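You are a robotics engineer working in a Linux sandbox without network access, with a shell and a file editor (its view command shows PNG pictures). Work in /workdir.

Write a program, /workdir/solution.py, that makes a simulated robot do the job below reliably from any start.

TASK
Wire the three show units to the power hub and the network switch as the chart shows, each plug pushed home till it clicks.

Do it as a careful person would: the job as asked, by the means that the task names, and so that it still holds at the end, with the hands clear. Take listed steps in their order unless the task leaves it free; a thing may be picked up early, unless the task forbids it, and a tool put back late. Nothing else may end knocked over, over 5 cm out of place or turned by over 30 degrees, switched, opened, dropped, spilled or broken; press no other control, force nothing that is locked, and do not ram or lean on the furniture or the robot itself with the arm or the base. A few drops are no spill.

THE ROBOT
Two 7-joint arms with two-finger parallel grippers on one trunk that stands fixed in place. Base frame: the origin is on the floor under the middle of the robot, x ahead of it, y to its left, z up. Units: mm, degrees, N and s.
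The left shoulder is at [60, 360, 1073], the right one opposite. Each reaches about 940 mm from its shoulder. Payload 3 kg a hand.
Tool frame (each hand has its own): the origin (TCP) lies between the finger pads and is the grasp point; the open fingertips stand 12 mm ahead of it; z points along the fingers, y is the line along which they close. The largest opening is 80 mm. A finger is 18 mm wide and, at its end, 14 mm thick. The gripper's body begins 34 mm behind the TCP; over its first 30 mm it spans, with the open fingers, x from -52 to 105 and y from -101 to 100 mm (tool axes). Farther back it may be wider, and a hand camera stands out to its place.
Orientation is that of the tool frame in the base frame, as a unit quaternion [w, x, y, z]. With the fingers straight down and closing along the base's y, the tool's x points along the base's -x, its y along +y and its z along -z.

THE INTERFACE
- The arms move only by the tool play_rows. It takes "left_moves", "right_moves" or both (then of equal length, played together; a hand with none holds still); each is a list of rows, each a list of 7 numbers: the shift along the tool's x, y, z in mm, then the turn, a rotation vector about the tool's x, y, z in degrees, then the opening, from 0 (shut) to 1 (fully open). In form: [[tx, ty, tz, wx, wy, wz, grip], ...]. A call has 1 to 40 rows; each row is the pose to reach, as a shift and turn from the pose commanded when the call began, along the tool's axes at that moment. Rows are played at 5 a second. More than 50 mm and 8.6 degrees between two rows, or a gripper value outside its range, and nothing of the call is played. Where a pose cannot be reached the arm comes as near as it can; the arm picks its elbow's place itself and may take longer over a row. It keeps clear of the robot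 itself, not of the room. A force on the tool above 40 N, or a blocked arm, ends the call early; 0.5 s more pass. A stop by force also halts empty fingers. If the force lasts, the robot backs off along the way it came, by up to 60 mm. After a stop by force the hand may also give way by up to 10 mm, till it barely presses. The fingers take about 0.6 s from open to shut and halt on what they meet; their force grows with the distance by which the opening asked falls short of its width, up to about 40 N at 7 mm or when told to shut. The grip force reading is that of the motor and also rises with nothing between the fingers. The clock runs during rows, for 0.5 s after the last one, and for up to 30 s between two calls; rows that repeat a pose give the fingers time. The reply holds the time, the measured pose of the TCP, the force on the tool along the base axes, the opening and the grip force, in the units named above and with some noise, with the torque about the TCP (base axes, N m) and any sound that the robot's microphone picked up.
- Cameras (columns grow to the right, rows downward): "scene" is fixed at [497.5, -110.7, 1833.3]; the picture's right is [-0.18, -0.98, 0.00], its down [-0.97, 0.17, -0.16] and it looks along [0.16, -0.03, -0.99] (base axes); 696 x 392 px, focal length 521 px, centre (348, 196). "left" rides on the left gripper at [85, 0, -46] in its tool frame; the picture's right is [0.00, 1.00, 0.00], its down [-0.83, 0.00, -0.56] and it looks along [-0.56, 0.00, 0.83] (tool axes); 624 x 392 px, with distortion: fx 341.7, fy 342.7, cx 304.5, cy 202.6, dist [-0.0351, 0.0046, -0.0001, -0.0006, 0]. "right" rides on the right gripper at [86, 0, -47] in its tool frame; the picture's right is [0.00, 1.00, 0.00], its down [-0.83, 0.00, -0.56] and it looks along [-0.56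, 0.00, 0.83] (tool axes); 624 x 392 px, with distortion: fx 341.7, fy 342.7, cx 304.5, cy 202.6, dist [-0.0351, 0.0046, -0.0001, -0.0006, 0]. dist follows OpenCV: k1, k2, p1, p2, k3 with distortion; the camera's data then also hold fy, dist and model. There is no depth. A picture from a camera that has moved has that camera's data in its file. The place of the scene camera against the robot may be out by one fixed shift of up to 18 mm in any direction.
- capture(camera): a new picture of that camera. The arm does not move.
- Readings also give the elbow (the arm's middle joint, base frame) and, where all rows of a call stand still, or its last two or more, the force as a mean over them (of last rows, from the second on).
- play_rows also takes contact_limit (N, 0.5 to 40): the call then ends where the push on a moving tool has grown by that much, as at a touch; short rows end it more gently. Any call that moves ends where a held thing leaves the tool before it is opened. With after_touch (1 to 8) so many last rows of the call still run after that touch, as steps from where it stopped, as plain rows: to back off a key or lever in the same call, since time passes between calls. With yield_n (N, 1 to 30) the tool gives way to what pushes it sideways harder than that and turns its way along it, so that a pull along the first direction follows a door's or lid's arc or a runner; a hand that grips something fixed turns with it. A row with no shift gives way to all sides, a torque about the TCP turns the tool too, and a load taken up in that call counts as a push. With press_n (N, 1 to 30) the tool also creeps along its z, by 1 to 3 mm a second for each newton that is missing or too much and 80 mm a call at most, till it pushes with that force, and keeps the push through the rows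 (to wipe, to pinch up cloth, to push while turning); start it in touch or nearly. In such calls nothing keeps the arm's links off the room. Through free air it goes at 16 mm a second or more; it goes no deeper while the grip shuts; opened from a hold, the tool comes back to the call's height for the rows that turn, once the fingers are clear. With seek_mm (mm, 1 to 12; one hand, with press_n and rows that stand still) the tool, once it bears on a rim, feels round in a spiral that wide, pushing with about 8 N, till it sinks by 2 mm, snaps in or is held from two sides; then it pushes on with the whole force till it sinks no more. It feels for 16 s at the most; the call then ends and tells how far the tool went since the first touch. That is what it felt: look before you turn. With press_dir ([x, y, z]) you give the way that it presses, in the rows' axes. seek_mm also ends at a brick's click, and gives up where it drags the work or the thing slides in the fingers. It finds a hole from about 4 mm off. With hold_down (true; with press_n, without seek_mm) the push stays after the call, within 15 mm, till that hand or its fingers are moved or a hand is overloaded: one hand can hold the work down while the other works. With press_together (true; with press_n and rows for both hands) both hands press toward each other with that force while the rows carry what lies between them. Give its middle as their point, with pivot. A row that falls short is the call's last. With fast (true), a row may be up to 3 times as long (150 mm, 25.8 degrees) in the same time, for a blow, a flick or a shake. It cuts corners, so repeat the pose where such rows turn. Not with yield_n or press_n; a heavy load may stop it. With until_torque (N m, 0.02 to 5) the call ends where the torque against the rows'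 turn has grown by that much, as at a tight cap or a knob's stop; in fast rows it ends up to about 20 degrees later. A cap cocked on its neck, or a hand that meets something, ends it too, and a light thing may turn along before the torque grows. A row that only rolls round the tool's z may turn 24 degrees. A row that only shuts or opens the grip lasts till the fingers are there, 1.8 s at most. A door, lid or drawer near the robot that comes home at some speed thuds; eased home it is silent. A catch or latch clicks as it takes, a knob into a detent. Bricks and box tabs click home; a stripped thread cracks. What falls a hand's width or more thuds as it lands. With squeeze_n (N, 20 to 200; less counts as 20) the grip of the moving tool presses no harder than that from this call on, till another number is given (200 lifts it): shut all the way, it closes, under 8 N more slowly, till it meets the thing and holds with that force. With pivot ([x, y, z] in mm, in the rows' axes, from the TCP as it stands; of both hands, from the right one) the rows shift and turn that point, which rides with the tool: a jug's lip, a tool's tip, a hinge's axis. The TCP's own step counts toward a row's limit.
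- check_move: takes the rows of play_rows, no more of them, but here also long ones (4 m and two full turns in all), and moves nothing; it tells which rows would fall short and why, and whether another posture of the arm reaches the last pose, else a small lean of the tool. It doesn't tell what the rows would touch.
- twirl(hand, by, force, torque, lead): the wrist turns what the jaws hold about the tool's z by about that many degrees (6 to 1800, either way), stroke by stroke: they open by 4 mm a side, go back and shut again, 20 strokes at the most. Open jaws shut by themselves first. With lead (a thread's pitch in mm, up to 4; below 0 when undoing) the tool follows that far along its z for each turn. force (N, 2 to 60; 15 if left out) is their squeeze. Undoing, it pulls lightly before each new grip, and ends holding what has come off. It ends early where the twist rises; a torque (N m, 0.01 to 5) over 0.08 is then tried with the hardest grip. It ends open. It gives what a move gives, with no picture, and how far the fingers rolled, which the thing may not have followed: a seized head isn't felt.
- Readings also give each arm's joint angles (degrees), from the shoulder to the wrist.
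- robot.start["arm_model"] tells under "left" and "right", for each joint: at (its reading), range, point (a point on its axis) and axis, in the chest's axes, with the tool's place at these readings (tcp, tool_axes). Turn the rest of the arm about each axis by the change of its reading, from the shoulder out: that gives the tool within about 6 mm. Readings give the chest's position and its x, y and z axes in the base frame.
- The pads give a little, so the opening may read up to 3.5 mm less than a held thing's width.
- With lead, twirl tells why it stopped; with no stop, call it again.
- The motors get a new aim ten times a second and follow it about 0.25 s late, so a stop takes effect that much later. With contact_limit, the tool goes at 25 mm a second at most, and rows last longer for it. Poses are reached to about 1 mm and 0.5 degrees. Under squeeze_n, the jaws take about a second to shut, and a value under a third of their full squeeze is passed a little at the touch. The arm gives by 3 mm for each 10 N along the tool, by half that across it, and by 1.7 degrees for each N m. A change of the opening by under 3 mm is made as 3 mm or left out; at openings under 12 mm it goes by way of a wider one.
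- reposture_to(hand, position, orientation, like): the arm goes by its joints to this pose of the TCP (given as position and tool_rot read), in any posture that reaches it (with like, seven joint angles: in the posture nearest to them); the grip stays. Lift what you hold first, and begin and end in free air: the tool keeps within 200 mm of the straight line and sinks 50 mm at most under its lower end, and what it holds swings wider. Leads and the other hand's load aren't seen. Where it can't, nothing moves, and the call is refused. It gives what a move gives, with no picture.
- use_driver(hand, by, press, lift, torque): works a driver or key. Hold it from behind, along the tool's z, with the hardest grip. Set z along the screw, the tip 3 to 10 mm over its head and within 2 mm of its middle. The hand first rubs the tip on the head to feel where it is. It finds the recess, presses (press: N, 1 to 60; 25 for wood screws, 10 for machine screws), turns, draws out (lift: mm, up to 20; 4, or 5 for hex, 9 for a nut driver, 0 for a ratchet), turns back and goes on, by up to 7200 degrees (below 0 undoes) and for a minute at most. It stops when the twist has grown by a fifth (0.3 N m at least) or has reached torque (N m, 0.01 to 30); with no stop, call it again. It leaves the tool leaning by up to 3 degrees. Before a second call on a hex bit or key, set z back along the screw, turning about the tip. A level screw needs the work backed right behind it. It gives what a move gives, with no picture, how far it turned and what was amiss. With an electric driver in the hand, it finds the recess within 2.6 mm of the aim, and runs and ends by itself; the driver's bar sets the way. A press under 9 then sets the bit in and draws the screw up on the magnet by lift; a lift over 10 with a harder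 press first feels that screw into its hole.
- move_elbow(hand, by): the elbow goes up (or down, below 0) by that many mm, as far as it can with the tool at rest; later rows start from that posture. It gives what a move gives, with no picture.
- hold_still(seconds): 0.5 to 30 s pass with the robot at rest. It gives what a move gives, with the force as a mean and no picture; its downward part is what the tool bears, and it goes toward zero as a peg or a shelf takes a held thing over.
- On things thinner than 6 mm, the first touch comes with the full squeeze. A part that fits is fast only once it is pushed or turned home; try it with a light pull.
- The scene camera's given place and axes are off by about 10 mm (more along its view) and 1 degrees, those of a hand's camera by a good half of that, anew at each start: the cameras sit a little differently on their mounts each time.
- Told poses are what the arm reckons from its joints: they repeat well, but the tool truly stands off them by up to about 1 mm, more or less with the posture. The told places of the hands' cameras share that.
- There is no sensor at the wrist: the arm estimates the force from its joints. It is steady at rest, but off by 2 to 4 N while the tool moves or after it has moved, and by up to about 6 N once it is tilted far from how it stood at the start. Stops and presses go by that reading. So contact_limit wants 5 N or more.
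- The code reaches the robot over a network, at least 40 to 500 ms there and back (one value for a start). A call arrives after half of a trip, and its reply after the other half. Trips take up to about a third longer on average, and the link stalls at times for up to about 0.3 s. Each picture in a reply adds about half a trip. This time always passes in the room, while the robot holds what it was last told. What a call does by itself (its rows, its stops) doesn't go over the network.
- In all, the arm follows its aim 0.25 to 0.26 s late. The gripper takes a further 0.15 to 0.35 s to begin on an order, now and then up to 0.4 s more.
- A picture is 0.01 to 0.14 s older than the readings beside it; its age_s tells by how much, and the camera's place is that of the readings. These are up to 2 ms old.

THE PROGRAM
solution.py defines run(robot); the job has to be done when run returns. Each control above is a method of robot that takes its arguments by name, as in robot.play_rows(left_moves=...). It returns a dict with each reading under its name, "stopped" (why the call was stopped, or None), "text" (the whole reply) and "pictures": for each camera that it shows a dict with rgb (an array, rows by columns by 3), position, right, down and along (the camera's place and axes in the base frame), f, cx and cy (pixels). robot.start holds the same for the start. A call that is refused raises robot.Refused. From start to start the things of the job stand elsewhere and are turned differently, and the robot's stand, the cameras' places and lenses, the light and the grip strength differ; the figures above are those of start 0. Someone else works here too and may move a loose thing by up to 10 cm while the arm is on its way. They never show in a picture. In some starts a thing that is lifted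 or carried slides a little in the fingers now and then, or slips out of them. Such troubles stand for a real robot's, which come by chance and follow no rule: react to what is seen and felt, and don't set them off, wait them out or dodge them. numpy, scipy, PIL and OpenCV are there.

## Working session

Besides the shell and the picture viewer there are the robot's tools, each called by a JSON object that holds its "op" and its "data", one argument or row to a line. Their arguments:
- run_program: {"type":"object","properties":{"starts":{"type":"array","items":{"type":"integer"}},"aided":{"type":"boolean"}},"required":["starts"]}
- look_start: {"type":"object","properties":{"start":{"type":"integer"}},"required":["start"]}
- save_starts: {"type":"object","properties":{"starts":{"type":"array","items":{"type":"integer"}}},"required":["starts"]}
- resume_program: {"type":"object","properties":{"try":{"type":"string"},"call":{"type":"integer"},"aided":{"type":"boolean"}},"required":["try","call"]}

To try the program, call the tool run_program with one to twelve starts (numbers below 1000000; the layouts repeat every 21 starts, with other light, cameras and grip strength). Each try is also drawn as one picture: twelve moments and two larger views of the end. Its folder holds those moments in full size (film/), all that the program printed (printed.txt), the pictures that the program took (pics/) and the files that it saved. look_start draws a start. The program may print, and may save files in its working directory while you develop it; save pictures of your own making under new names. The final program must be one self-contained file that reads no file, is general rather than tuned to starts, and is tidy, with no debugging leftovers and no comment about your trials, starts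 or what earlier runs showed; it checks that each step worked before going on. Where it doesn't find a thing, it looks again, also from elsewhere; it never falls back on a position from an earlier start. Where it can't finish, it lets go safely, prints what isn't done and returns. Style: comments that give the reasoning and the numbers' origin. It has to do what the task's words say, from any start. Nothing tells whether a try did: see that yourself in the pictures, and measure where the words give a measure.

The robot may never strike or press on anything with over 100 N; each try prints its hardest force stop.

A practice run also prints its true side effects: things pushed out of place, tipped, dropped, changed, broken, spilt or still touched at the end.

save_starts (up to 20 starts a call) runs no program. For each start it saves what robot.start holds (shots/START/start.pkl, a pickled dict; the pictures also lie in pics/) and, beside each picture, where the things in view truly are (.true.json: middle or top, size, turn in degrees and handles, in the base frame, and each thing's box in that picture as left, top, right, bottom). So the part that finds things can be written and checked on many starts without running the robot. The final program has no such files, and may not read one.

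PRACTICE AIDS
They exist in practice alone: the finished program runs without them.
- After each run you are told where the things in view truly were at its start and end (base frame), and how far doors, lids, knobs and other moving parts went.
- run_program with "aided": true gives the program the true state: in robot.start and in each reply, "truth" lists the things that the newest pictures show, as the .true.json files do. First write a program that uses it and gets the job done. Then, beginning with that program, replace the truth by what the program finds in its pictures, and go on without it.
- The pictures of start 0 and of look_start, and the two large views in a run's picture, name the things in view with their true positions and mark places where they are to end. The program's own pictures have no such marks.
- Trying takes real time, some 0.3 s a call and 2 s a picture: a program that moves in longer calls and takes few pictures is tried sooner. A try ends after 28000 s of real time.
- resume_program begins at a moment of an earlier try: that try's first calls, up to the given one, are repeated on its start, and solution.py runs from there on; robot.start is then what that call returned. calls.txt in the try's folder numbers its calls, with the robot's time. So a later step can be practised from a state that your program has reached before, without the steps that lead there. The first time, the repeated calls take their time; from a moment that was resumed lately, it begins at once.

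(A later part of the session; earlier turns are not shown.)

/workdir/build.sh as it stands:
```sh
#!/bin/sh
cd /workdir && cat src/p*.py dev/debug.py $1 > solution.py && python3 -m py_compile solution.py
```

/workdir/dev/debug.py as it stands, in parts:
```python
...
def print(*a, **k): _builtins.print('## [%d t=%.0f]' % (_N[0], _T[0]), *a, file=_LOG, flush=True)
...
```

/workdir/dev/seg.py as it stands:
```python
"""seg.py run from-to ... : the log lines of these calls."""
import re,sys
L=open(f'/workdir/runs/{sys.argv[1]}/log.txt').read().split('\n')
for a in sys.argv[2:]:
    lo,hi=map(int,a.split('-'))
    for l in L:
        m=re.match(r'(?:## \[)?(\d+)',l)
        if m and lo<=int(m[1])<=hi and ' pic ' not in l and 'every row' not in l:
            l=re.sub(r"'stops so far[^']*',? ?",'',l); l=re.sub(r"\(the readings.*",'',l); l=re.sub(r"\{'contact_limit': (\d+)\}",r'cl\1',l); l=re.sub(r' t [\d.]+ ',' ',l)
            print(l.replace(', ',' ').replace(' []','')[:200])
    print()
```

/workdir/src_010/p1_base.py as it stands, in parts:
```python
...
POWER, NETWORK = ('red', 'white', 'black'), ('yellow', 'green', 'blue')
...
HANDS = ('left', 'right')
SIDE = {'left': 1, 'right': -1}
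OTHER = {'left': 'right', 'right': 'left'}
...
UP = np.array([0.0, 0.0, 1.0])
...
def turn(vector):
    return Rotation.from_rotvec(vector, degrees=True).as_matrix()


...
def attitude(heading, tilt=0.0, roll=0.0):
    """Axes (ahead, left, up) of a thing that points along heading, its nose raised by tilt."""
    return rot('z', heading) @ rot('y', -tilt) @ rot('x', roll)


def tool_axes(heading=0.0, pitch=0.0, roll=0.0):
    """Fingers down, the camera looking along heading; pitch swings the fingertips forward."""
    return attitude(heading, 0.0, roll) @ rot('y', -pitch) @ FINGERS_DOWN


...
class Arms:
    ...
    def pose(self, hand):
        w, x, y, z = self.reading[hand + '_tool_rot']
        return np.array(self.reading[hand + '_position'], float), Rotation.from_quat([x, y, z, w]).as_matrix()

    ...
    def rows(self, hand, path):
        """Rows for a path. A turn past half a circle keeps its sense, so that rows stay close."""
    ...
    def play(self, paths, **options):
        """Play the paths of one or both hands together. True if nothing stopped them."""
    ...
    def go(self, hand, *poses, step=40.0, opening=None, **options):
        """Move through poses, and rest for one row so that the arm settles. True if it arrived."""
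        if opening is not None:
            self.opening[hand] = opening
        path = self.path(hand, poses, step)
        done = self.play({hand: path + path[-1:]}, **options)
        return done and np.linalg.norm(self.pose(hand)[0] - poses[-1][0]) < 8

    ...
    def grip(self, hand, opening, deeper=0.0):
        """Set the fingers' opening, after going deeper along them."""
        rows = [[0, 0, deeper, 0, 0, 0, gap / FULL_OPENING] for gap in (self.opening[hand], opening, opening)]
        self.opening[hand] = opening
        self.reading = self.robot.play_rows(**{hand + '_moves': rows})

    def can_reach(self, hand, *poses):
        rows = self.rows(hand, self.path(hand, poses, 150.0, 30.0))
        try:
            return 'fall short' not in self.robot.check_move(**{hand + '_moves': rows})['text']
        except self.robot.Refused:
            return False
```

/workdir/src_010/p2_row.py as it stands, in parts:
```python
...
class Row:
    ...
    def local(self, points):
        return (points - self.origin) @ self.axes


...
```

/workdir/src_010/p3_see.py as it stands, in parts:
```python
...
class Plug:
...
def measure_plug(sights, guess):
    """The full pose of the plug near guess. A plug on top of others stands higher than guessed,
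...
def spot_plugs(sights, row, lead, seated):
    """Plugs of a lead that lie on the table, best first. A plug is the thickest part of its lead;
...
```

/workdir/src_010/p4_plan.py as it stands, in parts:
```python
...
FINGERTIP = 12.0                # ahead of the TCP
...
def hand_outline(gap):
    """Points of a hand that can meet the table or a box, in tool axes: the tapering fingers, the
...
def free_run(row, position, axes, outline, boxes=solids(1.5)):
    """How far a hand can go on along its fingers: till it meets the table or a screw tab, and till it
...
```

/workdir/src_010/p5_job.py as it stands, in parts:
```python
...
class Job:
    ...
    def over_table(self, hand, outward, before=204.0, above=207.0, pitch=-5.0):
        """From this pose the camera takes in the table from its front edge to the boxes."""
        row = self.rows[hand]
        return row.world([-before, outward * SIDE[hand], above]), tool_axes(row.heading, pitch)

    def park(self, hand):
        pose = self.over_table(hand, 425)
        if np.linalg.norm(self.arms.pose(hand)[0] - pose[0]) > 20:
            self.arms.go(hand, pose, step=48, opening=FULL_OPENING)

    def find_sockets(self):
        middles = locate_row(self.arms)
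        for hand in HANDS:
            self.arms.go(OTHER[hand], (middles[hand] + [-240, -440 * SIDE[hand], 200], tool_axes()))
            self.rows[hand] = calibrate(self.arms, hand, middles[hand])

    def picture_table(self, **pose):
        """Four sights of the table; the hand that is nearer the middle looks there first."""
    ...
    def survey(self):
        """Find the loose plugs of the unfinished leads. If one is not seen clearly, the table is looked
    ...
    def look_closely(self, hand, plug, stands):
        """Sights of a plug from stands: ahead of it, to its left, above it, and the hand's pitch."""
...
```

{"op": "run_program", "data": {
  "starts": [6,18,3]
}}

```text
start 6: the program ran to its end; ended at 257 s after 198 calls; force stops 0; side effects: none; picture: runs/011_start6/film.png
truly, at the start (base frame, mm): red power lead middle [741.0, 295.0, 743.0]; red power plug middle [726.0, 472.0, 745.0], turned 5.0 degrees; red power plug middle [756.0, 118.0, 745.0], turned -175.0 degrees; blue network lead middle [616.0, -182.0, 744.0]; blue network plug middle [663.0, -355.0, 746.0], turned -166.0 degrees; blue network plug middle [579.0, -7.0, 747.0], turned 7.0 degrees; white power lead middle [662.0, 252.0, 743.0]; white power plug middle [655.0, 67.0, 745.0], turned 173.0 degrees; white power plug middle [646.0, 437.0, 745.0], turned 8.0 degrees; yellow network lead middle [734.0, -4.0, 745.0]; yellow network plug middle [696.0, 251.0, 747.0], turned 98.0 degrees; yellow network plug middle [775.0, -259.0, 747.0], turned 118.0 degrees; black power lead middle [599.0, 51.0, 742.0]; black power plug middle [591.0, 346.0, 745.0], turned 4.0 degrees; black power plug middle [571.0, -240.0, 745.0], turned 171.0 degrees; green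 network lead middle [760.0, -203.0, 744.0]
truly, at the end (base frame, mm): red power lead middle [741.0, 295.0, 743.0]; red power plug middle [726.0, 472.0, 745.0], turned 5.0 degrees; red power plug middle [756.0, 118.0, 745.0], turned -175.0 degrees; blue network lead middle [616.0, -182.0, 744.0]; blue network plug middle [663.0, -355.0, 746.0], turned -166.0 degrees; blue network plug middle [579.0, -7.0, 747.0], turned 7.0 degrees; white power lead middle [656.0, 252.0, 743.0]; white power plug middle [655.0, 66.0, 745.0], turned 175.0 degrees; white power plug middle [646.0, 437.0, 745.0], turned 8.0 degrees; yellow network lead middle [724.0, -5.0, 745.0]; yellow network plug middle [665.0, 246.0, 747.0], turned 102.0 degrees; yellow network plug middle [775.0, -258.0, 747.0], turned 148.0 degrees; black power lead middle [599.0, 51.0, 742.0]; black power plug middle [591.0, 346.0, 745.0], turned 4.0 degrees; black power plug middle [571.0, -240.0, 745.0], turned 171.0 degrees; green network lead middle [758.0, -206.0, 744.0]

start 18: the program ran to its end; ended at 268 s after 198 calls; force stops 0; side effects: none; picture: runs/011_start18/film.png
truly, at the start (base frame, mm): red power lead middle [758.0, 185.0, 743.0]; red power plug middle [758.0, 363.0, 745.0], turned 0.0 degrees; red power plug middle [758.0, 8.0, 745.0], turned -180.0 degrees; blue network lead middle [617.0, -268.0, 746.0]; blue network plug middle [579.0, -439.0, 747.0], turned 111.0 degrees; blue network plug middle [712.0, -120.0, 747.0], turned 46.0 degrees; white power lead middle [693.0, 144.0, 743.0]; white power plug middle [707.0, -41.0, 745.0], turned -176.0 degrees; white power plug middle [679.0, 330.0, 745.0], turned 4.0 degrees; yellow network lead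 middle [641.0, -159.0, 743.0]; yellow network plug middle [667.0, 96.0, 746.0], turned -5.0 degrees; yellow network plug middle [637.0, -416.0, 746.0], turned -176.0 degrees; black power lead middle [610.0, -15.0, 742.0]; black power plug middle [638.0, 279.0, 745.0], turned -6.0 degrees; black power plug middle [581.0, -309.0, 745.0], turned 173.0 degrees; green network lead middle [742.0, -338.0, 743.0]
truly, at the end (base frame, mm): red power lead middle [758.0, 185.0, 743.0]; red power plug middle [758.0, 363.0, 745.0], turned 0.0 degrees; red power plug middle [758.0, 8.0, 745.0], turned -180.0 degrees; blue network lead middle [615.0, -277.0, 746.0]; blue network plug middle [532.0, -436.0, 747.0], turned 42.0 degrees; blue network plug middle [707.0, -123.0, 747.0], turned 53.0 degrees; white power lead middle [693.0, 144.0, 743.0]; white power plug middle [707.0, -41.0, 745.0], turned -176.0 degrees; white power plug middle [679.0, 330.0, 745.0], turned 4.0 degrees; yellow network lead middle [641.0, -159.0, 743.0]; yellow network plug middle [667.0, 96.0, 746.0], turned -5.0 degrees; yellow network plug middle [637.0, -416.0, 746.0], turned -176.0 degrees; black power lead middle [610.0, -15.0, 742.0]; black power plug middle [638.0, 279.0, 745.0], turned -6.0 degrees; black power plug middle [581.0, -309.0, 745.0], turned 174.0 degrees; green network lead middle [741.0, -340.0, 743.0]

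start 3: the program ran to its end; ended at 297 s after 198 calls; force stops 0; side effects: none; picture: runs/011_start3/film.png
truly, at the start (base frame, mm): red power lead middle [755.0, 310.0, 743.0]; red power plug middle [751.0, 488.0, 745.0], turned 1.0 degrees; red power plug middle [759.0, 133.0, 745.0], turned -179.0 degrees; blue network lead middle [625.0, -146.0, 744.0]; blue network plug middle [655.0, -323.0, 746.0], turned -174.0 degrees; blue network plug middle [588.0, 29.0, 746.0], turned 11.0 degrees; white power lead middle [689.0, 274.0, 743.0]; white power plug middle [673.0, 89.0, 745.0], turned 175.0 degrees; white power plug middle [705.0, 459.0, 745.0], turned -5.0 degrees; yellow network lead middle [659.0, 57.0, 743.0]; yellow network plug middle [648.0, 314.0, 746.0], turned 3.0 degrees; yellow network plug middle [671.0, -200.0, 746.0], turned -177.0 degrees; black power lead middle [616.0, 87.0, 742.0]; black power plug middle [617.0, 382.0, 745.0], turned -1.0 degrees; black power plug middle [608.0, -208.0, 745.0], turned 178.0 degrees; green network lead middle [732.0, -141.0, 743.0]
truly, at the end (base frame, mm): red power lead middle [755.0, 310.0, 743.0]; red power plug middle [751.0, 488.0, 745.0], turned 1.0 degrees; red power plug middle [759.0, 133.0, 745.0], turned -179.0 degrees; blue network lead middle [625.0, -146.0, 744.0]; blue network plug middle [655.0, -323.0, 746.0], turned -174.0 degrees; blue network plug middle [588.0, 29.0, 746.0], turned 11.0 degrees; white power lead middle [689.0, 274.0, 743.0]; white power plug middle [673.0, 89.0, 745.0], turned 175.0 degrees; white power plug middle [705.0, 459.0, 745.0], turned -5.0 degrees; yellow network lead middle [659.0, 58.0, 743.0]; yellow network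 plug middle [666.0, 314.0, 746.0], turned -6.0 degrees; yellow network plug middle [671.0, -199.0, 746.0], turned -178.0 degrees; black power lead middle [616.0, 87.0, 742.0]; black power plug middle [617.0, 382.0, 745.0], turned -1.0 degrees; black power plug middle [608.0, -208.0, 745.0], turned 178.0 degrees; green network lead middle [731.0, -142.0, 743.0]
```

```bash
cd /workdir; for s in 6 18 3; do grep -h -E "^## .* (now|roll|no place)" runs/011_start$s/log.txt | cut -c1-120; echo; done; python3 dev/seg.py 011_start6 55-66
```

```text
## [49 t=63] now yellow[694.5 249.9 746.5] h98 t1.3 r90 m0.72
## [54 t=67] roll 90 1.0 at 46 z 6.9 left [699.7 203.7 753.8] h96 p4 r-8 w4.4 q4.0 move c12.3
## [66 t=85] now yellow[689.6 250.0 746.0] h100 t-0.3 r89 m0.71
## [71 t=89] roll 89 1.3 at 46 z 6.1 left [696.4 203.9 753.8] h100 p4 r-8 w4.4 q3.3 move c12.4
## [83 t=107] now yellow[682.3 248.6 746.5] h102 t-0.1 r90 m0.71
## [88 t=110] roll 90 1.6 at 46 z 7.5 left [691.8 203.6 755.5] h102 p0 r0 w4.4 q3.1 move c12.4
## [100 t=129] now yellow[671.4 246.9 745.8] h103 t0.9 r93 m0.68
## [105 t=133] roll 93 1.3 at 46 z 5.0 left [683.1 202.4 753.9] h101 p-0 r8 w4.4 q2.1 move c13.1
## [117 t=152] now yellow[663.4 245.0 745.8] h102 t1.7 r92 m0.69
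## [124 t=163] now green[768.9 -410.3 746.2] h-86 t-1.0 r-1 m0.77
## [129 t=167] roll 90 1.0 at 46 z 6.0 right [765.5 -363.1 754.4] h-86 p10 r-0 w4.4 q4.5 move c11.7
## [141 t=185] now green[778.2 -410.0 745.8] h-83 t-0.1 r-1 m0.78
## [146 t=188] roll 90 1.3 at 46 z 4.9 right [772.3 -362.9 754.4] h-83 p10 r-0 w4.4 q3.3 move c11.8
## [158 t=206] now green[790.4 -408.8 745.3] h-79 t-0.2 r0 m0.77
## [163 t=210] roll -90 1.6 at 46 z 4.4 right [781.3 -363.1 753.6] h-79 p4 r-0 w4.4 q3.8 move c12.0
## [175 t=229] now green[779.3 -411.2 746.3] h-78 t-0.6 r-2 m0.77
## [180 t=233] roll -90 1.3 at 46 z 5.8 right [769.6 -365.8 753.6] h-80 p4 r-0 w4.4 q5.2 move c12.0
## [192 t=251] now green[769.5 -413.8 746.0] h-80 t-0.7 r-1 m0.77

## [50 t=68] now blue[577.6 -438.6 747.0] h-94 t0.9 r-90 m0.83
## [55 t=73] roll -90 1.0 at 46 z 6.1 right [580.4 -391.4 753.6] h-91 p10 r0 w4.4 q4.6 move c11.7
## [67 t=91] now blue[569.3 -441.1 746.6] h-96 t1.2 r-89 m0.81
## [72 t=95] roll -89 1.3 at 46 z 4.9 right [574.2 -393.9 753.6] h-96 p10 r0 w4.4 q3.4 move c11.8
## [84 t=114] now blue[556.3 -441.1 746.3] h-103 t1.6 r-90 m0.80
## [89 t=119] roll -90 1.6 at 46 z 4.9 right [566.8 -394.8 753.6] h-103 p10 r-0 w4.4 q3.4 move c11.8
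## [101 t=138] now blue[540.8 -438.7 746.9] h-111 t1.4 r-91 m0.77
## [106 t=142] roll -91 1.3 at 46 z 5.6 right [557.4 -394.3 753.6] h-111 p10 r0 w4.4 q4.1 move c11.7
## [118 t=161] now blue[529.7 -435.5 746.3] h-118 t-0.2 r-91 m0.65
## [124 t=168] now green[733.7 -544.7 746.0] h-92 t0.2 r-1 m0.78
## [129 t=172] roll 90 1.0 at 46 z 5.7 right [735.5 -498.2 752.8] h-92 p4 r-0 w4.4 q5.1 move c12.0
## [141 t=191] now green[738.0 -544.8 745.5] h-95 t0.2 r-1 m0.79
## [146 t=195] roll 90 1.3 at 46 z 4.6 right [742.2 -497.5 753.6] h-95 p10 r-0 w4.4 q3.1 move c11.9
## [158 t=214] now green[748.5 -546.3 746.1] h-92 t-0.4 r-1 m0.80
## [163 t=218] roll -90 1.6 at 46 z 6.2 right [749.9 -499.8 752.8] h-90 p4 r0 w4.4 q5.6 move c12.0
## [175 t=238] now green[738.3 -546.4 745.7] h-89 t0.6 r1 m0.78
## [180 t=242] roll -90 1.3 at 46 z 4.1 right [737.9 -499.8 752.8] h-89 p4 r0 w4.4 q3.5 move c12.0
## [192 t=260] now green[729.8 -547.0 745.4] h-90 t0.3 r2 m0.79

## [49 t=73] now yellow[647.7 314.1 744.4] h92 t-1.4 r-2 m0.71
## [54 t=78] roll 90 1.0 at 46 z 6.5 left [649.6 267.0 752.4] h92 p10 r-0 w4.4 q5.0 move c11.7
## [66 t=98] now yellow[646.3 313.5 744.7] h87 t-1.4 r-2 m0.70
## [71 t=102] roll 90 1.3 at 46 z 6.8 left [644.1 266.4 752.4] h89 p10 r-0 w4.4 q5.3 move c11.7
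## [83 t=123] now yellow[642.7 314.8 744.8] h85 t-1.0 r-2 m0.71
## [88 t=128] roll -90 1.6 at 46 z 5.5 left [638.6 267.6 752.4] h85 p10 r0 w4.4 q4.0 move c11.7
## [100 t=148] now yellow[652.7 314.6 744.7] h88 t-1.5 r1 m0.73
## [105 t=153] roll -90 1.3 at 46 z 6.8 left [650.7 267.5 752.4] h85 p10 r0 w4.4 q5.4 move c11.7
## [117 t=172] now yellow[665.9 313.8 744.9] h84 t-1.3 r1 m0.72
## [124 t=185] now green[729.1 -347.5 747.1] h-91 t-1.4 r0 m0.77
## [129 t=190] roll 90 1.0 at 46 z 7.5 right [727.6 -301.5 756.3] h-91 p0 r14 w4.4 q3.7 move c12.7
## [141 t=212] now green[733.9 -347.5 747.0] h-93 t-1.3 r-1 m0.78
## [146 t=216] roll 90 1.3 at 46 z 7.3 right [733.5 -301.5 756.8] h-91 p0 r16 w4.4 q2.9 move c13.0
## [158 t=237] now green[748.9 -347.8 747.5] h-85 t-1.1 r-0 m0.77
## [163 t=242] roll -90 1.6 at 46 z 7.7 right [742.2 -302.2 756.8] h-85 p0 r16 w4.4 q3.3 move c12.8
## [175 t=263] now green[740.3 -348.2 746.8] h-83 t-1.1 r-0 m0.75
## [180 t=268] roll -90 1.3 at 46 z 6.9 right [732.9 -302.6 756.8] h-86 p0 r16 w4.4 q2.5 move c13.2
## [192 t=289] now green[728.0 -348.8 746.9] h-90 t-1.1 r-0 m0.75

55 _roll left  [696.6 199.7 793.3] F [0.3 -0.8 -0.3] gap 0.0 
56 _roll left  [699.1 202.7 776.0] F [1.0 -0.7 0.1] gap 0.0 
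57 _roll left cl6 [701.6 202.7 757.3] F [1.3 -2.1 1.0] gap 0.0 ['touch']
58 _roll left {'press_n': 6} [697.7 202.3 756.9] F [5.0 -1.2 7.5] gap 0.0 
59 _roll left  [695.3 202.1 847.6] F [1.2 -1.9 -0.4] gap 0.0 
60 _roll left  [695.3 202.0 847.4] F [1.1 -2.1 -0.4] gap 79.6 
61 look_closely left  [640.9 237.5 847.2] F [1.0 -1.8 -0.7] gap 79.6 
63 look_closely left  [749.5 252.9 844.8] F [0.7 -1.0 -0.5] gap 79.6 
65 look_closely left  [687.2 304.9 832.2] F [0.4 -0.6 -0.4] gap 79.6 
## [66 t=85] now yellow[689.6 250.0 746.0] h100 t-0.3 r89 m0.71
```

```bash
cd /workdir && cat > dev/exp_slide.py <<'E'

def _slide(job, hand, plug, behind):
    arms, row = job.arms, job.rows[hand]
    top = 5.1 if plug.lead in POWER else 7.0
    best = None
    for e in (behind, 0, -3, -6, -9):
        for pitch in (15, 18, 21):
            axes = tool_axes(row.heading, pitch)
            position = plug.centre - 4 * plug.axes[:, 0] + top * UP + e * row.axes[:, 0] - axes @ [9, 0, FINGERTIP]
            if best is None and free_run(row, position, axes, hand_outline(0))[1] > 2: best = (position, axes, e, pitch)
    if best is None: print('no slide'); return
    position, axes, e, pitch = best
    print('slide', e, pitch, position)
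    back = lambda d: (position - d * axes[:, 2], axes)
    arms.go(hand, back(60), back(35), opening=0.0)
    arms.go(hand, back(14), step=8)
    arms.go(hand, back(-4), step=2.5, contact_limit=6)
    p, a = arms.pose(hand)
    way = -(105 + row.local(plug.centre)[0]) * row.axes[:, 0]
    path = [(p, a)] * 2 + arms.path(hand, [(p + way, a)], 4)
    arms.play({hand: path + path[-1:]}, press_n=6)
    p, a = arms.pose(hand)
    arms.go(hand, (p + 15 * UP, a), (p + 95 * UP, a))
    arms.grip(hand, 80.0)

def _run(robot):
    job = Job(robot); job.find_sockets(); job.survey()
    stands = [(-5, 55, 100, 12), (-5, -55, 100, 12), (55, 0, 85, -18)]
    row = job.rows['left']
    near = [p for ps in job.loose.values() for p in ps if row.local(p.centre)[0] > -75 and abs(row.local(p.centre)[1]) < 390]
    for k, seen in enumerate(sorted(near, key=lambda p: p.centre[0])):
        hand = HANDS[int(seen.centre[1] < 0)]; job.park(OTHER[hand])
        plug = measure_plug(job.look_closely(hand, seen, stands), seen); print('before', plug)
        _slide(job, hand, plug, 2.5)
        guess = Plug(plug.lead, plug.centre * [0, 1, 1] + [700, 0, 0], plug.heading)
        sights = job.look_closely(hand, guess, stands)
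        found = spot_plugs(sights, job.rows[hand], plug.lead, [])
        print('after', found and measure_plug(sights, min(found, key=lambda p: np.linalg.norm(p.centre - guess.centre))))
    job.picture_table()
    if abs(row.origin[1] - 50) > 3: return
    for hand in HANDS:
        job.park(OTHER[hand]); job.arms.go(hand, job.over_table(hand, 200))
        for y in (-100, 50, 200, 400):
            line = []
            for heading in (-135, -110, -90, -70, -45, 0, 45, 70, 90, 110):
                cell = ''
                for way in (1, -1):
                    h = heading * SIDE[hand]; place = np.array([630, y * SIDE[hand], 830.]); a = tool_axes(h, 10)
                    b = turn(way * SIDE[hand] * 65 * attitude(h)[:, 0]) @ a
                    cell += '+-'[way < 0] if job.arms.can_reach(hand, (place, a), (place, b), (place - 30 * b[:, 2] + 20 * UP, b), (place + 60 * UP, a)) else '.'
                line.append(f'{heading}:{cell}')
            print('reach', hand, y, ' '.join(line))
E
./build.sh dev/exp_slide.py
```

```text
(no output)
```

{"op": "run_program", "data": {
  "starts": [3,17,12,2,7]
}}

```text
start 3: the program ran to its end; ended at 188 s after 250 calls; force stops 0; side effects: none; picture: runs/012_start3/film.png
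truly, at the start (base frame, mm): red power lead middle [755.0, 310.0, 743.0]; red power plug middle [751.0, 488.0, 745.0], turned 1.0 degrees; red power plug middle [759.0, 133.0, 745.0], turned -179.0 degrees; blue network lead middle [625.0, -146.0, 744.0]; blue network plug middle [655.0, -323.0, 746.0], turned -174.0 degrees; blue network plug middle [588.0, 29.0, 746.0], turned 11.0 degrees; white power lead middle [689.0, 274.0, 743.0]; white power plug middle [673.0, 89.0, 745.0], turned 175.0 degrees; white power plug middle [705.0, 459.0, 745.0], turned -5.0 degrees; yellow network lead middle [659.0, 57.0, 743.0]; yellow network plug middle [648.0, 314.0, 746.0], turned 3.0 degrees; yellow network plug middle [671.0, -200.0, 746.0], turned -177.0 degrees; black power lead middle [616.0, 87.0, 742.0]; black power plug middle [617.0, 382.0, 745.0], turned -1.0 degrees; black power plug middle [608.0, -208.0, 745.0], turned 178.0 degrees; green network lead middle [732.0, -141.0, 743.0]
truly, at the end (base frame, mm): red power lead middle [740.0, 311.0, 744.0]; red power plug middle [734.0, 489.0, 745.0], turned -177.0 degrees; red power plug middle [742.0, 133.0, 745.0], turned -1.0 degrees; blue network lead middle [625.0, -146.0, 744.0]; blue network plug middle [655.0, -323.0, 746.0], turned -174.0 degrees; blue network plug middle [588.0, 29.0, 746.0], turned 11.0 degrees; white power lead middle [689.0, 274.0, 743.0]; white power plug middle [673.0, 89.0, 745.0], turned 175.0 degrees; white power plug middle [705.0, 459.0, 745.0], turned -5.0 degrees; yellow network lead middle [659.0, 57.0, 743.0]; yellow network plug middle [648.0, 314.0, 746.0], turned 3.0 degrees; yellow network plug middle [671.0, -200.0, 746.0], turned -177.0 degrees; black power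 lead middle [616.0, 87.0, 742.0]; black power plug middle [617.0, 382.0, 745.0], turned -1.0 degrees; black power plug middle [608.0, -208.0, 745.0], turned 178.0 degrees; green network lead middle [725.0, -141.0, 743.0]

start 17: the program ran to its end; ended at 162 s after 100 calls; force stops 1, the hardest at 40 N; side effects: none; picture: runs/012_start17/film.png
truly, at the start (base frame, mm): red power lead middle [728.0, 298.0, 743.0]; red power plug middle [740.0, 475.0, 745.0], turned -1.0 degrees; red power plug middle [700.0, 123.0, 745.0], turned 166.0 degrees; blue network lead middle [773.0, -253.0, 743.0]; blue network plug middle [777.0, -432.0, 746.0], turned -177.0 degrees; blue network plug middle [785.0, -74.0, 746.0], turned -8.0 degrees; white power lead middle [630.0, 236.0, 743.0]; white power plug middle [607.0, 51.0, 745.0], turned 173.0 degrees; white power plug middle [654.0, 420.0, 745.0], turned -7.0 degrees; yellow network lead middle [766.0, 92.0, 744.0]; yellow network plug middle [792.0, 348.0, 747.0], turned -5.0 degrees; yellow network plug middle [756.0, -165.0, 748.0], turned -177.0 degrees; black power lead middle [656.0, 150.0, 742.0]; black power plug middle [696.0, 443.0, 745.0], turned -8.0 degrees; black power plug middle [616.0, -143.0, 745.0], turned 172.0 degrees; green network lead middle [666.0, -226.0, 743.0]
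truly, at the end (base frame, mm): red power lead middle [728.0, 298.0, 743.0]; red power plug middle [740.0, 475.0, 745.0], turned -1.0 degrees; red power plug middle [700.0, 123.0, 745.0], turned 166.0 degrees; blue network lead middle [773.0, -254.0, 743.0]; blue network plug middle [776.0, -434.0, 746.0], turned -177.0 degrees; blue network plug middle [780.0, -75.0, 746.0], turned -4.0 degrees; white power lead middle [630.0, 236.0, 743.0]; white power plug middle [607.0, 51.0, 745.0], turned 173.0 degrees; white power plug middle [654.0, 420.0, 745.0], turned -7.0 degrees; yellow network lead middle [738.0, 89.0, 743.0]; yellow network plug middle [791.0, 341.0, 747.0], turned -8.0 degrees; yellow network plug middle [697.0, -164.0, 746.0], turned -178.0 degrees; black power lead middle [656.0, 150.0, 742.0]; black power plug middle [696.0, 443.0, 745.0], turned -8.0 degrees; black power plug middle [616.0, -143.0, 745.0], turned 172.0 degrees; green network lead middle [660.0, -225.0, 743.0]

start 12: the program ran to its end; ended at 98 s after 68 calls; force stops 0; side effects: none; picture: runs/012_start12/film.png
truly, at the start (base frame, mm): red power lead middle [772.0, 146.0, 743.0]; red power plug middle [767.0, 324.0, 745.0], turned 2.0 degrees; red power plug middle [777.0, -32.0, 745.0], turned -178.0 degrees; blue network lead middle [583.0, -213.0, 743.0]; blue network plug middle [606.0, -391.0, 746.0], turned -173.0 degrees; blue network plug middle [560.0, -35.0, 746.0], turned 7.0 degrees; white power lead middle [692.0, 177.0, 743.0]; white power plug middle [689.0, -9.0, 745.0], turned 179.0 degrees; white power plug middle [694.0, 363.0, 745.0], turned -1.0 degrees; yellow network lead middle [639.0, -142.0, 743.0]; yellow network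 plug middle [612.0, 114.0, 746.0], turned 4.0 degrees; yellow network plug middle [674.0, -397.0, 746.0], turned -172.0 degrees; black power lead middle [601.0, -19.0, 742.0]; black power plug middle [593.0, 276.0, 745.0], turned 2.0 degrees; black power plug middle [612.0, -315.0, 745.0], turned -178.0 degrees; green network lead middle [697.0, -319.0, 743.0]
truly, at the end (base frame, mm): red power lead middle [746.0, 144.0, 743.0]; red power plug middle [767.0, 319.0, 745.0], turned 2.0 degrees; red power plug middle [696.0, -26.0, 745.0], turned 161.0 degrees; blue network lead middle [583.0, -213.0, 743.0]; blue network plug middle [606.0, -391.0, 746.0], turned -173.0 degrees; blue network plug middle [560.0, -35.0, 746.0], turned 7.0 degrees; white power lead middle [692.0, 177.0, 743.0]; white power plug middle [688.0, -9.0, 745.0], turned 178.0 degrees; yellow network lead middle [639.0, -142.0, 743.0]; yellow network plug middle [612.0, 114.0, 746.0], turned 4.0 degrees; yellow network plug middle [674.0, -397.0, 746.0], turned -172.0 degrees; black power lead middle [601.0, -19.0, 742.0]; black power plug middle [593.0, 276.0, 745.0], turned 2.0 degrees; black power plug middle [612.0, -315.0, 745.0], turned -178.0 degrees; green network lead middle [697.0, -319.0, 743.0]; green network plug middle [699.0, -111.0, 746.0], turned 0.0 degrees

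start 2: the program ran to its end; ended at 177 s after 104 calls; force stops 0; side effects: none; picture: runs/012_start2/film.png
truly, at the start (base frame, mm): red power lead middle [745.0, 241.0, 743.0]; red power plug middle [731.0, 418.0, 745.0], turned 5.0 degrees; red power plug middle [759.0, 64.0, 745.0], turned -175.0 degrees; blue network lead middle [719.0, -237.0, 745.0]; blue network plug middle [694.0, -414.0, 746.0], turned -180.0 degrees; blue network plug middle [784.0, -72.0, 747.0], turned -28.0 degrees; white power lead middle [683.0, 218.0, 743.0]; white power plug middle [672.0, 33.0, 745.0], turned 178.0 degrees; white power plug middle [687.0, 404.0, 745.0], turned 0.0 degrees; yellow network lead middle [630.0, -37.0, 744.0]; yellow network plug middle [665.0, 218.0, 746.0], turned -6.0 degrees; yellow network plug middle [587.0, -291.0, 747.0], turned 172.0 degrees; black power lead middle [594.0, -64.0, 742.0]; black power plug middle [553.0, 229.0, 745.0], turned 8.0 degrees; black power plug middle [638.0, -355.0, 745.0], turned -177.0 degrees; green network lead middle [743.0, -172.0, 743.0]
truly, at the end (base frame, mm): red power lead middle [724.0, 242.0, 746.0]; red power plug middle [708.0, 420.0, 745.0], turned -172.0 degrees; red power plug middle [737.0, 64.0, 745.0], turned 3.0 degrees; blue network lead middle [710.0, -241.0, 745.0]; blue network plug middle [679.0, -417.0, 746.0], turned 171.0 degrees; blue network plug middle [769.0, -74.0, 747.0], turned -29.0 degrees; white power lead middle [683.0, 218.0, 743.0]; white power plug middle [672.0, 33.0, 745.0], turned 178.0 degrees; white power plug middle [687.0, 404.0, 745.0], turned 0.0 degrees; yellow network lead middle [630.0, -37.0, 744.0]; yellow network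 plug middle [665.0, 218.0, 746.0], turned -6.0 degrees; yellow network plug middle [587.0, -291.0, 747.0], turned 172.0 degrees; black power lead middle [594.0, -64.0, 742.0]; black power plug middle [553.0, 229.0, 745.0], turned 8.0 degrees; black power plug middle [638.0, -355.0, 745.0], turned -177.0 degrees; green network lead middle [713.0, -172.0, 743.0]

start 7: the program ran to its end; ended at 212 s after 249 calls; force stops 1, the hardest at 40 N; side effects: none; picture: runs/012_start7/film.png
truly, at the start (base frame, mm): red power lead middle [758.0, 311.0, 743.0]; red power plug middle [760.0, 489.0, 745.0], turned 0.0 degrees; red power plug middle [757.0, 133.0, 745.0], turned 180.0 degrees; blue network lead middle [681.0, -180.0, 743.0]; blue network plug middle [682.0, -359.0, 746.0], turned -180.0 degrees; blue network plug middle [681.0, 0.0, 746.0], turned 0.0 degrees; white power lead middle [676.0, 281.0, 743.0]; white power plug middle [690.0, 96.0, 745.0], turned -176.0 degrees; white power plug middle [662.0, 466.0, 745.0], turned 4.0 degrees; yellow network lead middle [658.0, -3.0, 743.0]; yellow network plug middle [653.0, 254.0, 746.0], turned 5.0 degrees; yellow network plug middle [647.0, -260.0, 746.0], turned 177.0 degrees; black power lead middle [625.0, 153.0, 742.0]; black power plug middle [623.0, 449.0, 745.0], turned 1.0 degrees; black power plug middle [628.0, -143.0, 745.0], turned -179.0 degrees; green network lead middle [790.0, -253.0, 745.0]
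truly, at the end (base frame, mm): red power lead middle [743.0, 311.0, 744.0]; red power plug middle [743.0, 489.0, 745.0], turned -179.0 degrees; red power plug middle [740.0, 133.0, 745.0], turned -3.0 degrees; blue network lead middle [681.0, -180.0, 743.0]; blue network plug middle [682.0, -359.0, 746.0], turned -180.0 degrees; blue network plug middle [681.0, 0.0, 746.0], turned 0.0 degrees; white power lead middle [676.0, 281.0, 743.0]; white power plug middle [690.0, 96.0, 745.0], turned -176.0 degrees; white power plug middle [662.0, 466.0, 745.0], turned 4.0 degrees; yellow network lead middle [658.0, -3.0, 743.0]; yellow network plug middle [653.0, 254.0, 746.0], turned 5.0 degrees; yellow network plug middle [647.0, -260.0, 746.0], turned 177.0 degrees; black power lead middle [625.0, 153.0, 742.0]; black power plug middle [623.0, 449.0, 745.0], turned 1.0 degrees; black power plug middle [628.0, -143.0, 745.0], turned -179.0 degrees; green network lead middle [787.0, -253.0, 745.0]
```

```bash
cd /workdir; for s in 3 17 12 2 7; do grep -h -E "^## .* (before|after|slide|no slide)|_slide.*(contact|press_n|limit)" runs/012_start$s/log.txt | sed -e "s/^## \[[^]]*\] //" -e "s/ t [0-9.]* / /" -e 's/, / /g' | cut -c1-150; echo; done; grep -h " reach " runs/012_start3/log.txt | grep "^##" | cut -d']' -f2
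```

```text
before green[734.3 66.5 744.4] h90 t-0.8 r4 m0.78
slide 2.5 15 [742.4  62.5 765.4]
52 _slide left {'contact_limit': 6} [743.0 62.8 765.3] F [-0.6 -0.5 1.6] gap 0.0 ['touch']
53 _slide left {'press_n': 6} [706.2 63.0 765.1] F [1.5 -0.1 8.6] gap 0.0 
after green[695.0 63.7 744.7] h104 t-1.4 r2 m0.76
before red[758.1 133.5 744.6] h-89 t0.2 r0 m0.85
slide 2.5 15 [766.1 137.5 763.6]
71 _slide left {'contact_limit': 6} [768.5 137.2 762.9] F [0.3 -0.6 6.2] gap 0.0 
72 _slide left {'press_n': 6} [708.3 137.2 754.0] F [2.1 -0.2 5.7] gap 0.0 
after red[741.6 133.6 744.7] h-91 t0.4 r0 m0.84

before yellow[755.1 -164.1 747.5] h-87 t1.5 r6 m0.62
slide 2.5 15 [ 763.  -160.1  768.4]
53 _slide right {'contact_limit': 6} [764.0 -159.6 764.6] F [1.2 0.9 1.0] gap 0.0 
54 _slide right {'press_n': 6} [731.0 -159.2 764.3] F [-0.7 -0.4 2.1] gap 0.0 ['stops so far: 1 the hardest at 40 N' 'stopped in row 14 (right hand): 
after yellow[719.5 -162.4 746.2] h-100 t-1.3 r-1 m0.71
before blue[783.1 -76.1 745.3] h82 t-2.0 r-3 m0.82
slide -6 18 [781.4 -80.  766.6]
72 _slide right {'contact_limit': 6} [782.6 -79.4 764.8] F [0.9 1.2 4.1] gap 0.0 ['stops so far: 1 the hardest at 40 N']
73 _slide right {'press_n': 6} [706.4 -81.4 753.5] F [15.6 -2.0 13.9] gap 0.0 ['stops so far: 1 the hardest at 40 N']
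after blue[778.4 -75.6 746.3] h83 t-4.9 r-1 m0.81
before yellow[790.4 340.8 745.2] h81 t-2.6 r-1 m0.68
no slide
after yellow[790.8 340.8 745.1] h79 t-4.9 r-5 m0.65

before red[778.0 -31.4 745.6] h-89 t0.8 r0 m0.85
slide 2.5 18 [785.2 -27.4 764.9]
53 _slide right {'contact_limit': 6} [786.8 -27.2 761.4] F [0.2 -0.6 0.7] gap 0.0 
54 _slide right {'press_n': 6} [715.6 -28.8 754.2] F [13.5 -2.9 13.4] gap 0.0 
after red[697.4 -26.1 745.4] h-109 t-0.1 r0 m0.84

before red[759.7 64.1 744.1] h-86 t0.7 r0 m0.85
slide 2.5 15 [767.4  68.1 763.1]
52 _slide left {'contact_limit': 6} [769.1 67.9 763.0] F [2.2 1.2 5.9] gap 0.0 
53 _slide left {'press_n': 6} [708.9 68.4 754.1] F [7.0 1.6 6.5] gap 0.0 
after red[737.5 65.2 743.9] h-87 t0.5 r0 m0.85
before green[772.1 -376.7 745.7] h-86 t-1.1 r0 m0.82
slide 2.5 15 [ 779.9 -372.7  766.7]
71 _slide right {'contact_limit': 6} [781.9 -372.4 765.2] F [-1.9 1.1 0.3] gap 0.0 ['touch']
72 _slide right {'press_n': 6} [710.9 -372.6 765.2] F [4.8 1.7 10.9] gap 0.0 
after green[699.3 -377.5 745.4] h-105 t-0.6 r-4 m0.81
before blue[782.9 -72.5 746.1] h61 t-2.5 r-0 m0.79
slide 0 18 [785.8 -76.  767.5]
89 _slide right {'contact_limit': 6} [787.2 -75.4 767.5] F [-0.8 1.2 0.3] gap 0.0 ['touch']
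90 _slide right {'press_n': 6} [708.7 -74.6 754.7] F [4.2 1.8 9.5] gap 0.0 
after blue[768.4 -73.9 746.4] h60 t-3.5 r1 m0.84

before red[755.4 133.9 744.5] h-91 t0.4 r0 m0.85
slide 2.5 15 [763.5 137.9 763.5]
52 _slide left {'contact_limit': 6} [765.7 137.9 763.2] F [-3.1 -0.2 2.4] gap 0.0 ['touch']
53 _slide left {'press_n': 6} [708.2 138.0 753.8] F [0.4 0.4 5.9] gap 0.0 
after red[739.1 134.3 744.8] h-93 t0.1 r0 m0.86
before green[772.6 -47.3 745.7] h96 t-1.2 r2 m0.82
slide 2.5 15 [781.1 -51.3 766.7]
71 _slide right {'contact_limit': 6} [781.4 -51.7 765.2] F [1.7 0.1 1.5] gap 0.0 ['touch']
72 _slide right {'press_n': 6} [766.5 -50.3 765.3] F [1.1 0.6 1.1] gap 2.0 ['stops so far: 1 the hardest at 40 N' 'stopped in row 9 (right hand): the 
after green[755.9 -48.3 745.9] h100 t-1.7 r0 m0.82

 reach left -100 -135:+. -110:+. -90:+. -70:+. -45:+- 0:.- 45:.- 70:.- 90:.. 110:..
 reach left 50 -135:+. -110:.. -90:+. -70:+- -45:+- 0:+- 45:.. 70:.- 90:.- 110:..
 reach left 200 -135:+. -110:+. -90:.. -70:+- -45:+- 0:+- 45:+- 70:.. 90:.- 110:.-
 reach left 400 -135:+- -110:+. -90:+. -70:.. -45:+- 0:+- 45:+- 70:+- 90:.. 110:.-
 reach right -100 -135:+. -110:+. -90:+. -70:+. -45:+- 0:.- 45:.- 70:.- 90:.. 110:..
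 reach right 50 -135:+. -110:.. -90:+. -70:+- -45:+- 0:+- 45:.. 70:.- 90:.- 110:..
 reach right 200 -135:+. -110:+. -90:.. -70:+- -45:+- 0:+- 45:+- 70:.. 90:.- 110:.-
 reach right 400 -135:+- -110:+. -90:+. -70:.. -45:+- 0:+- 45:+- 70:+- 90:.. 110:.-
```

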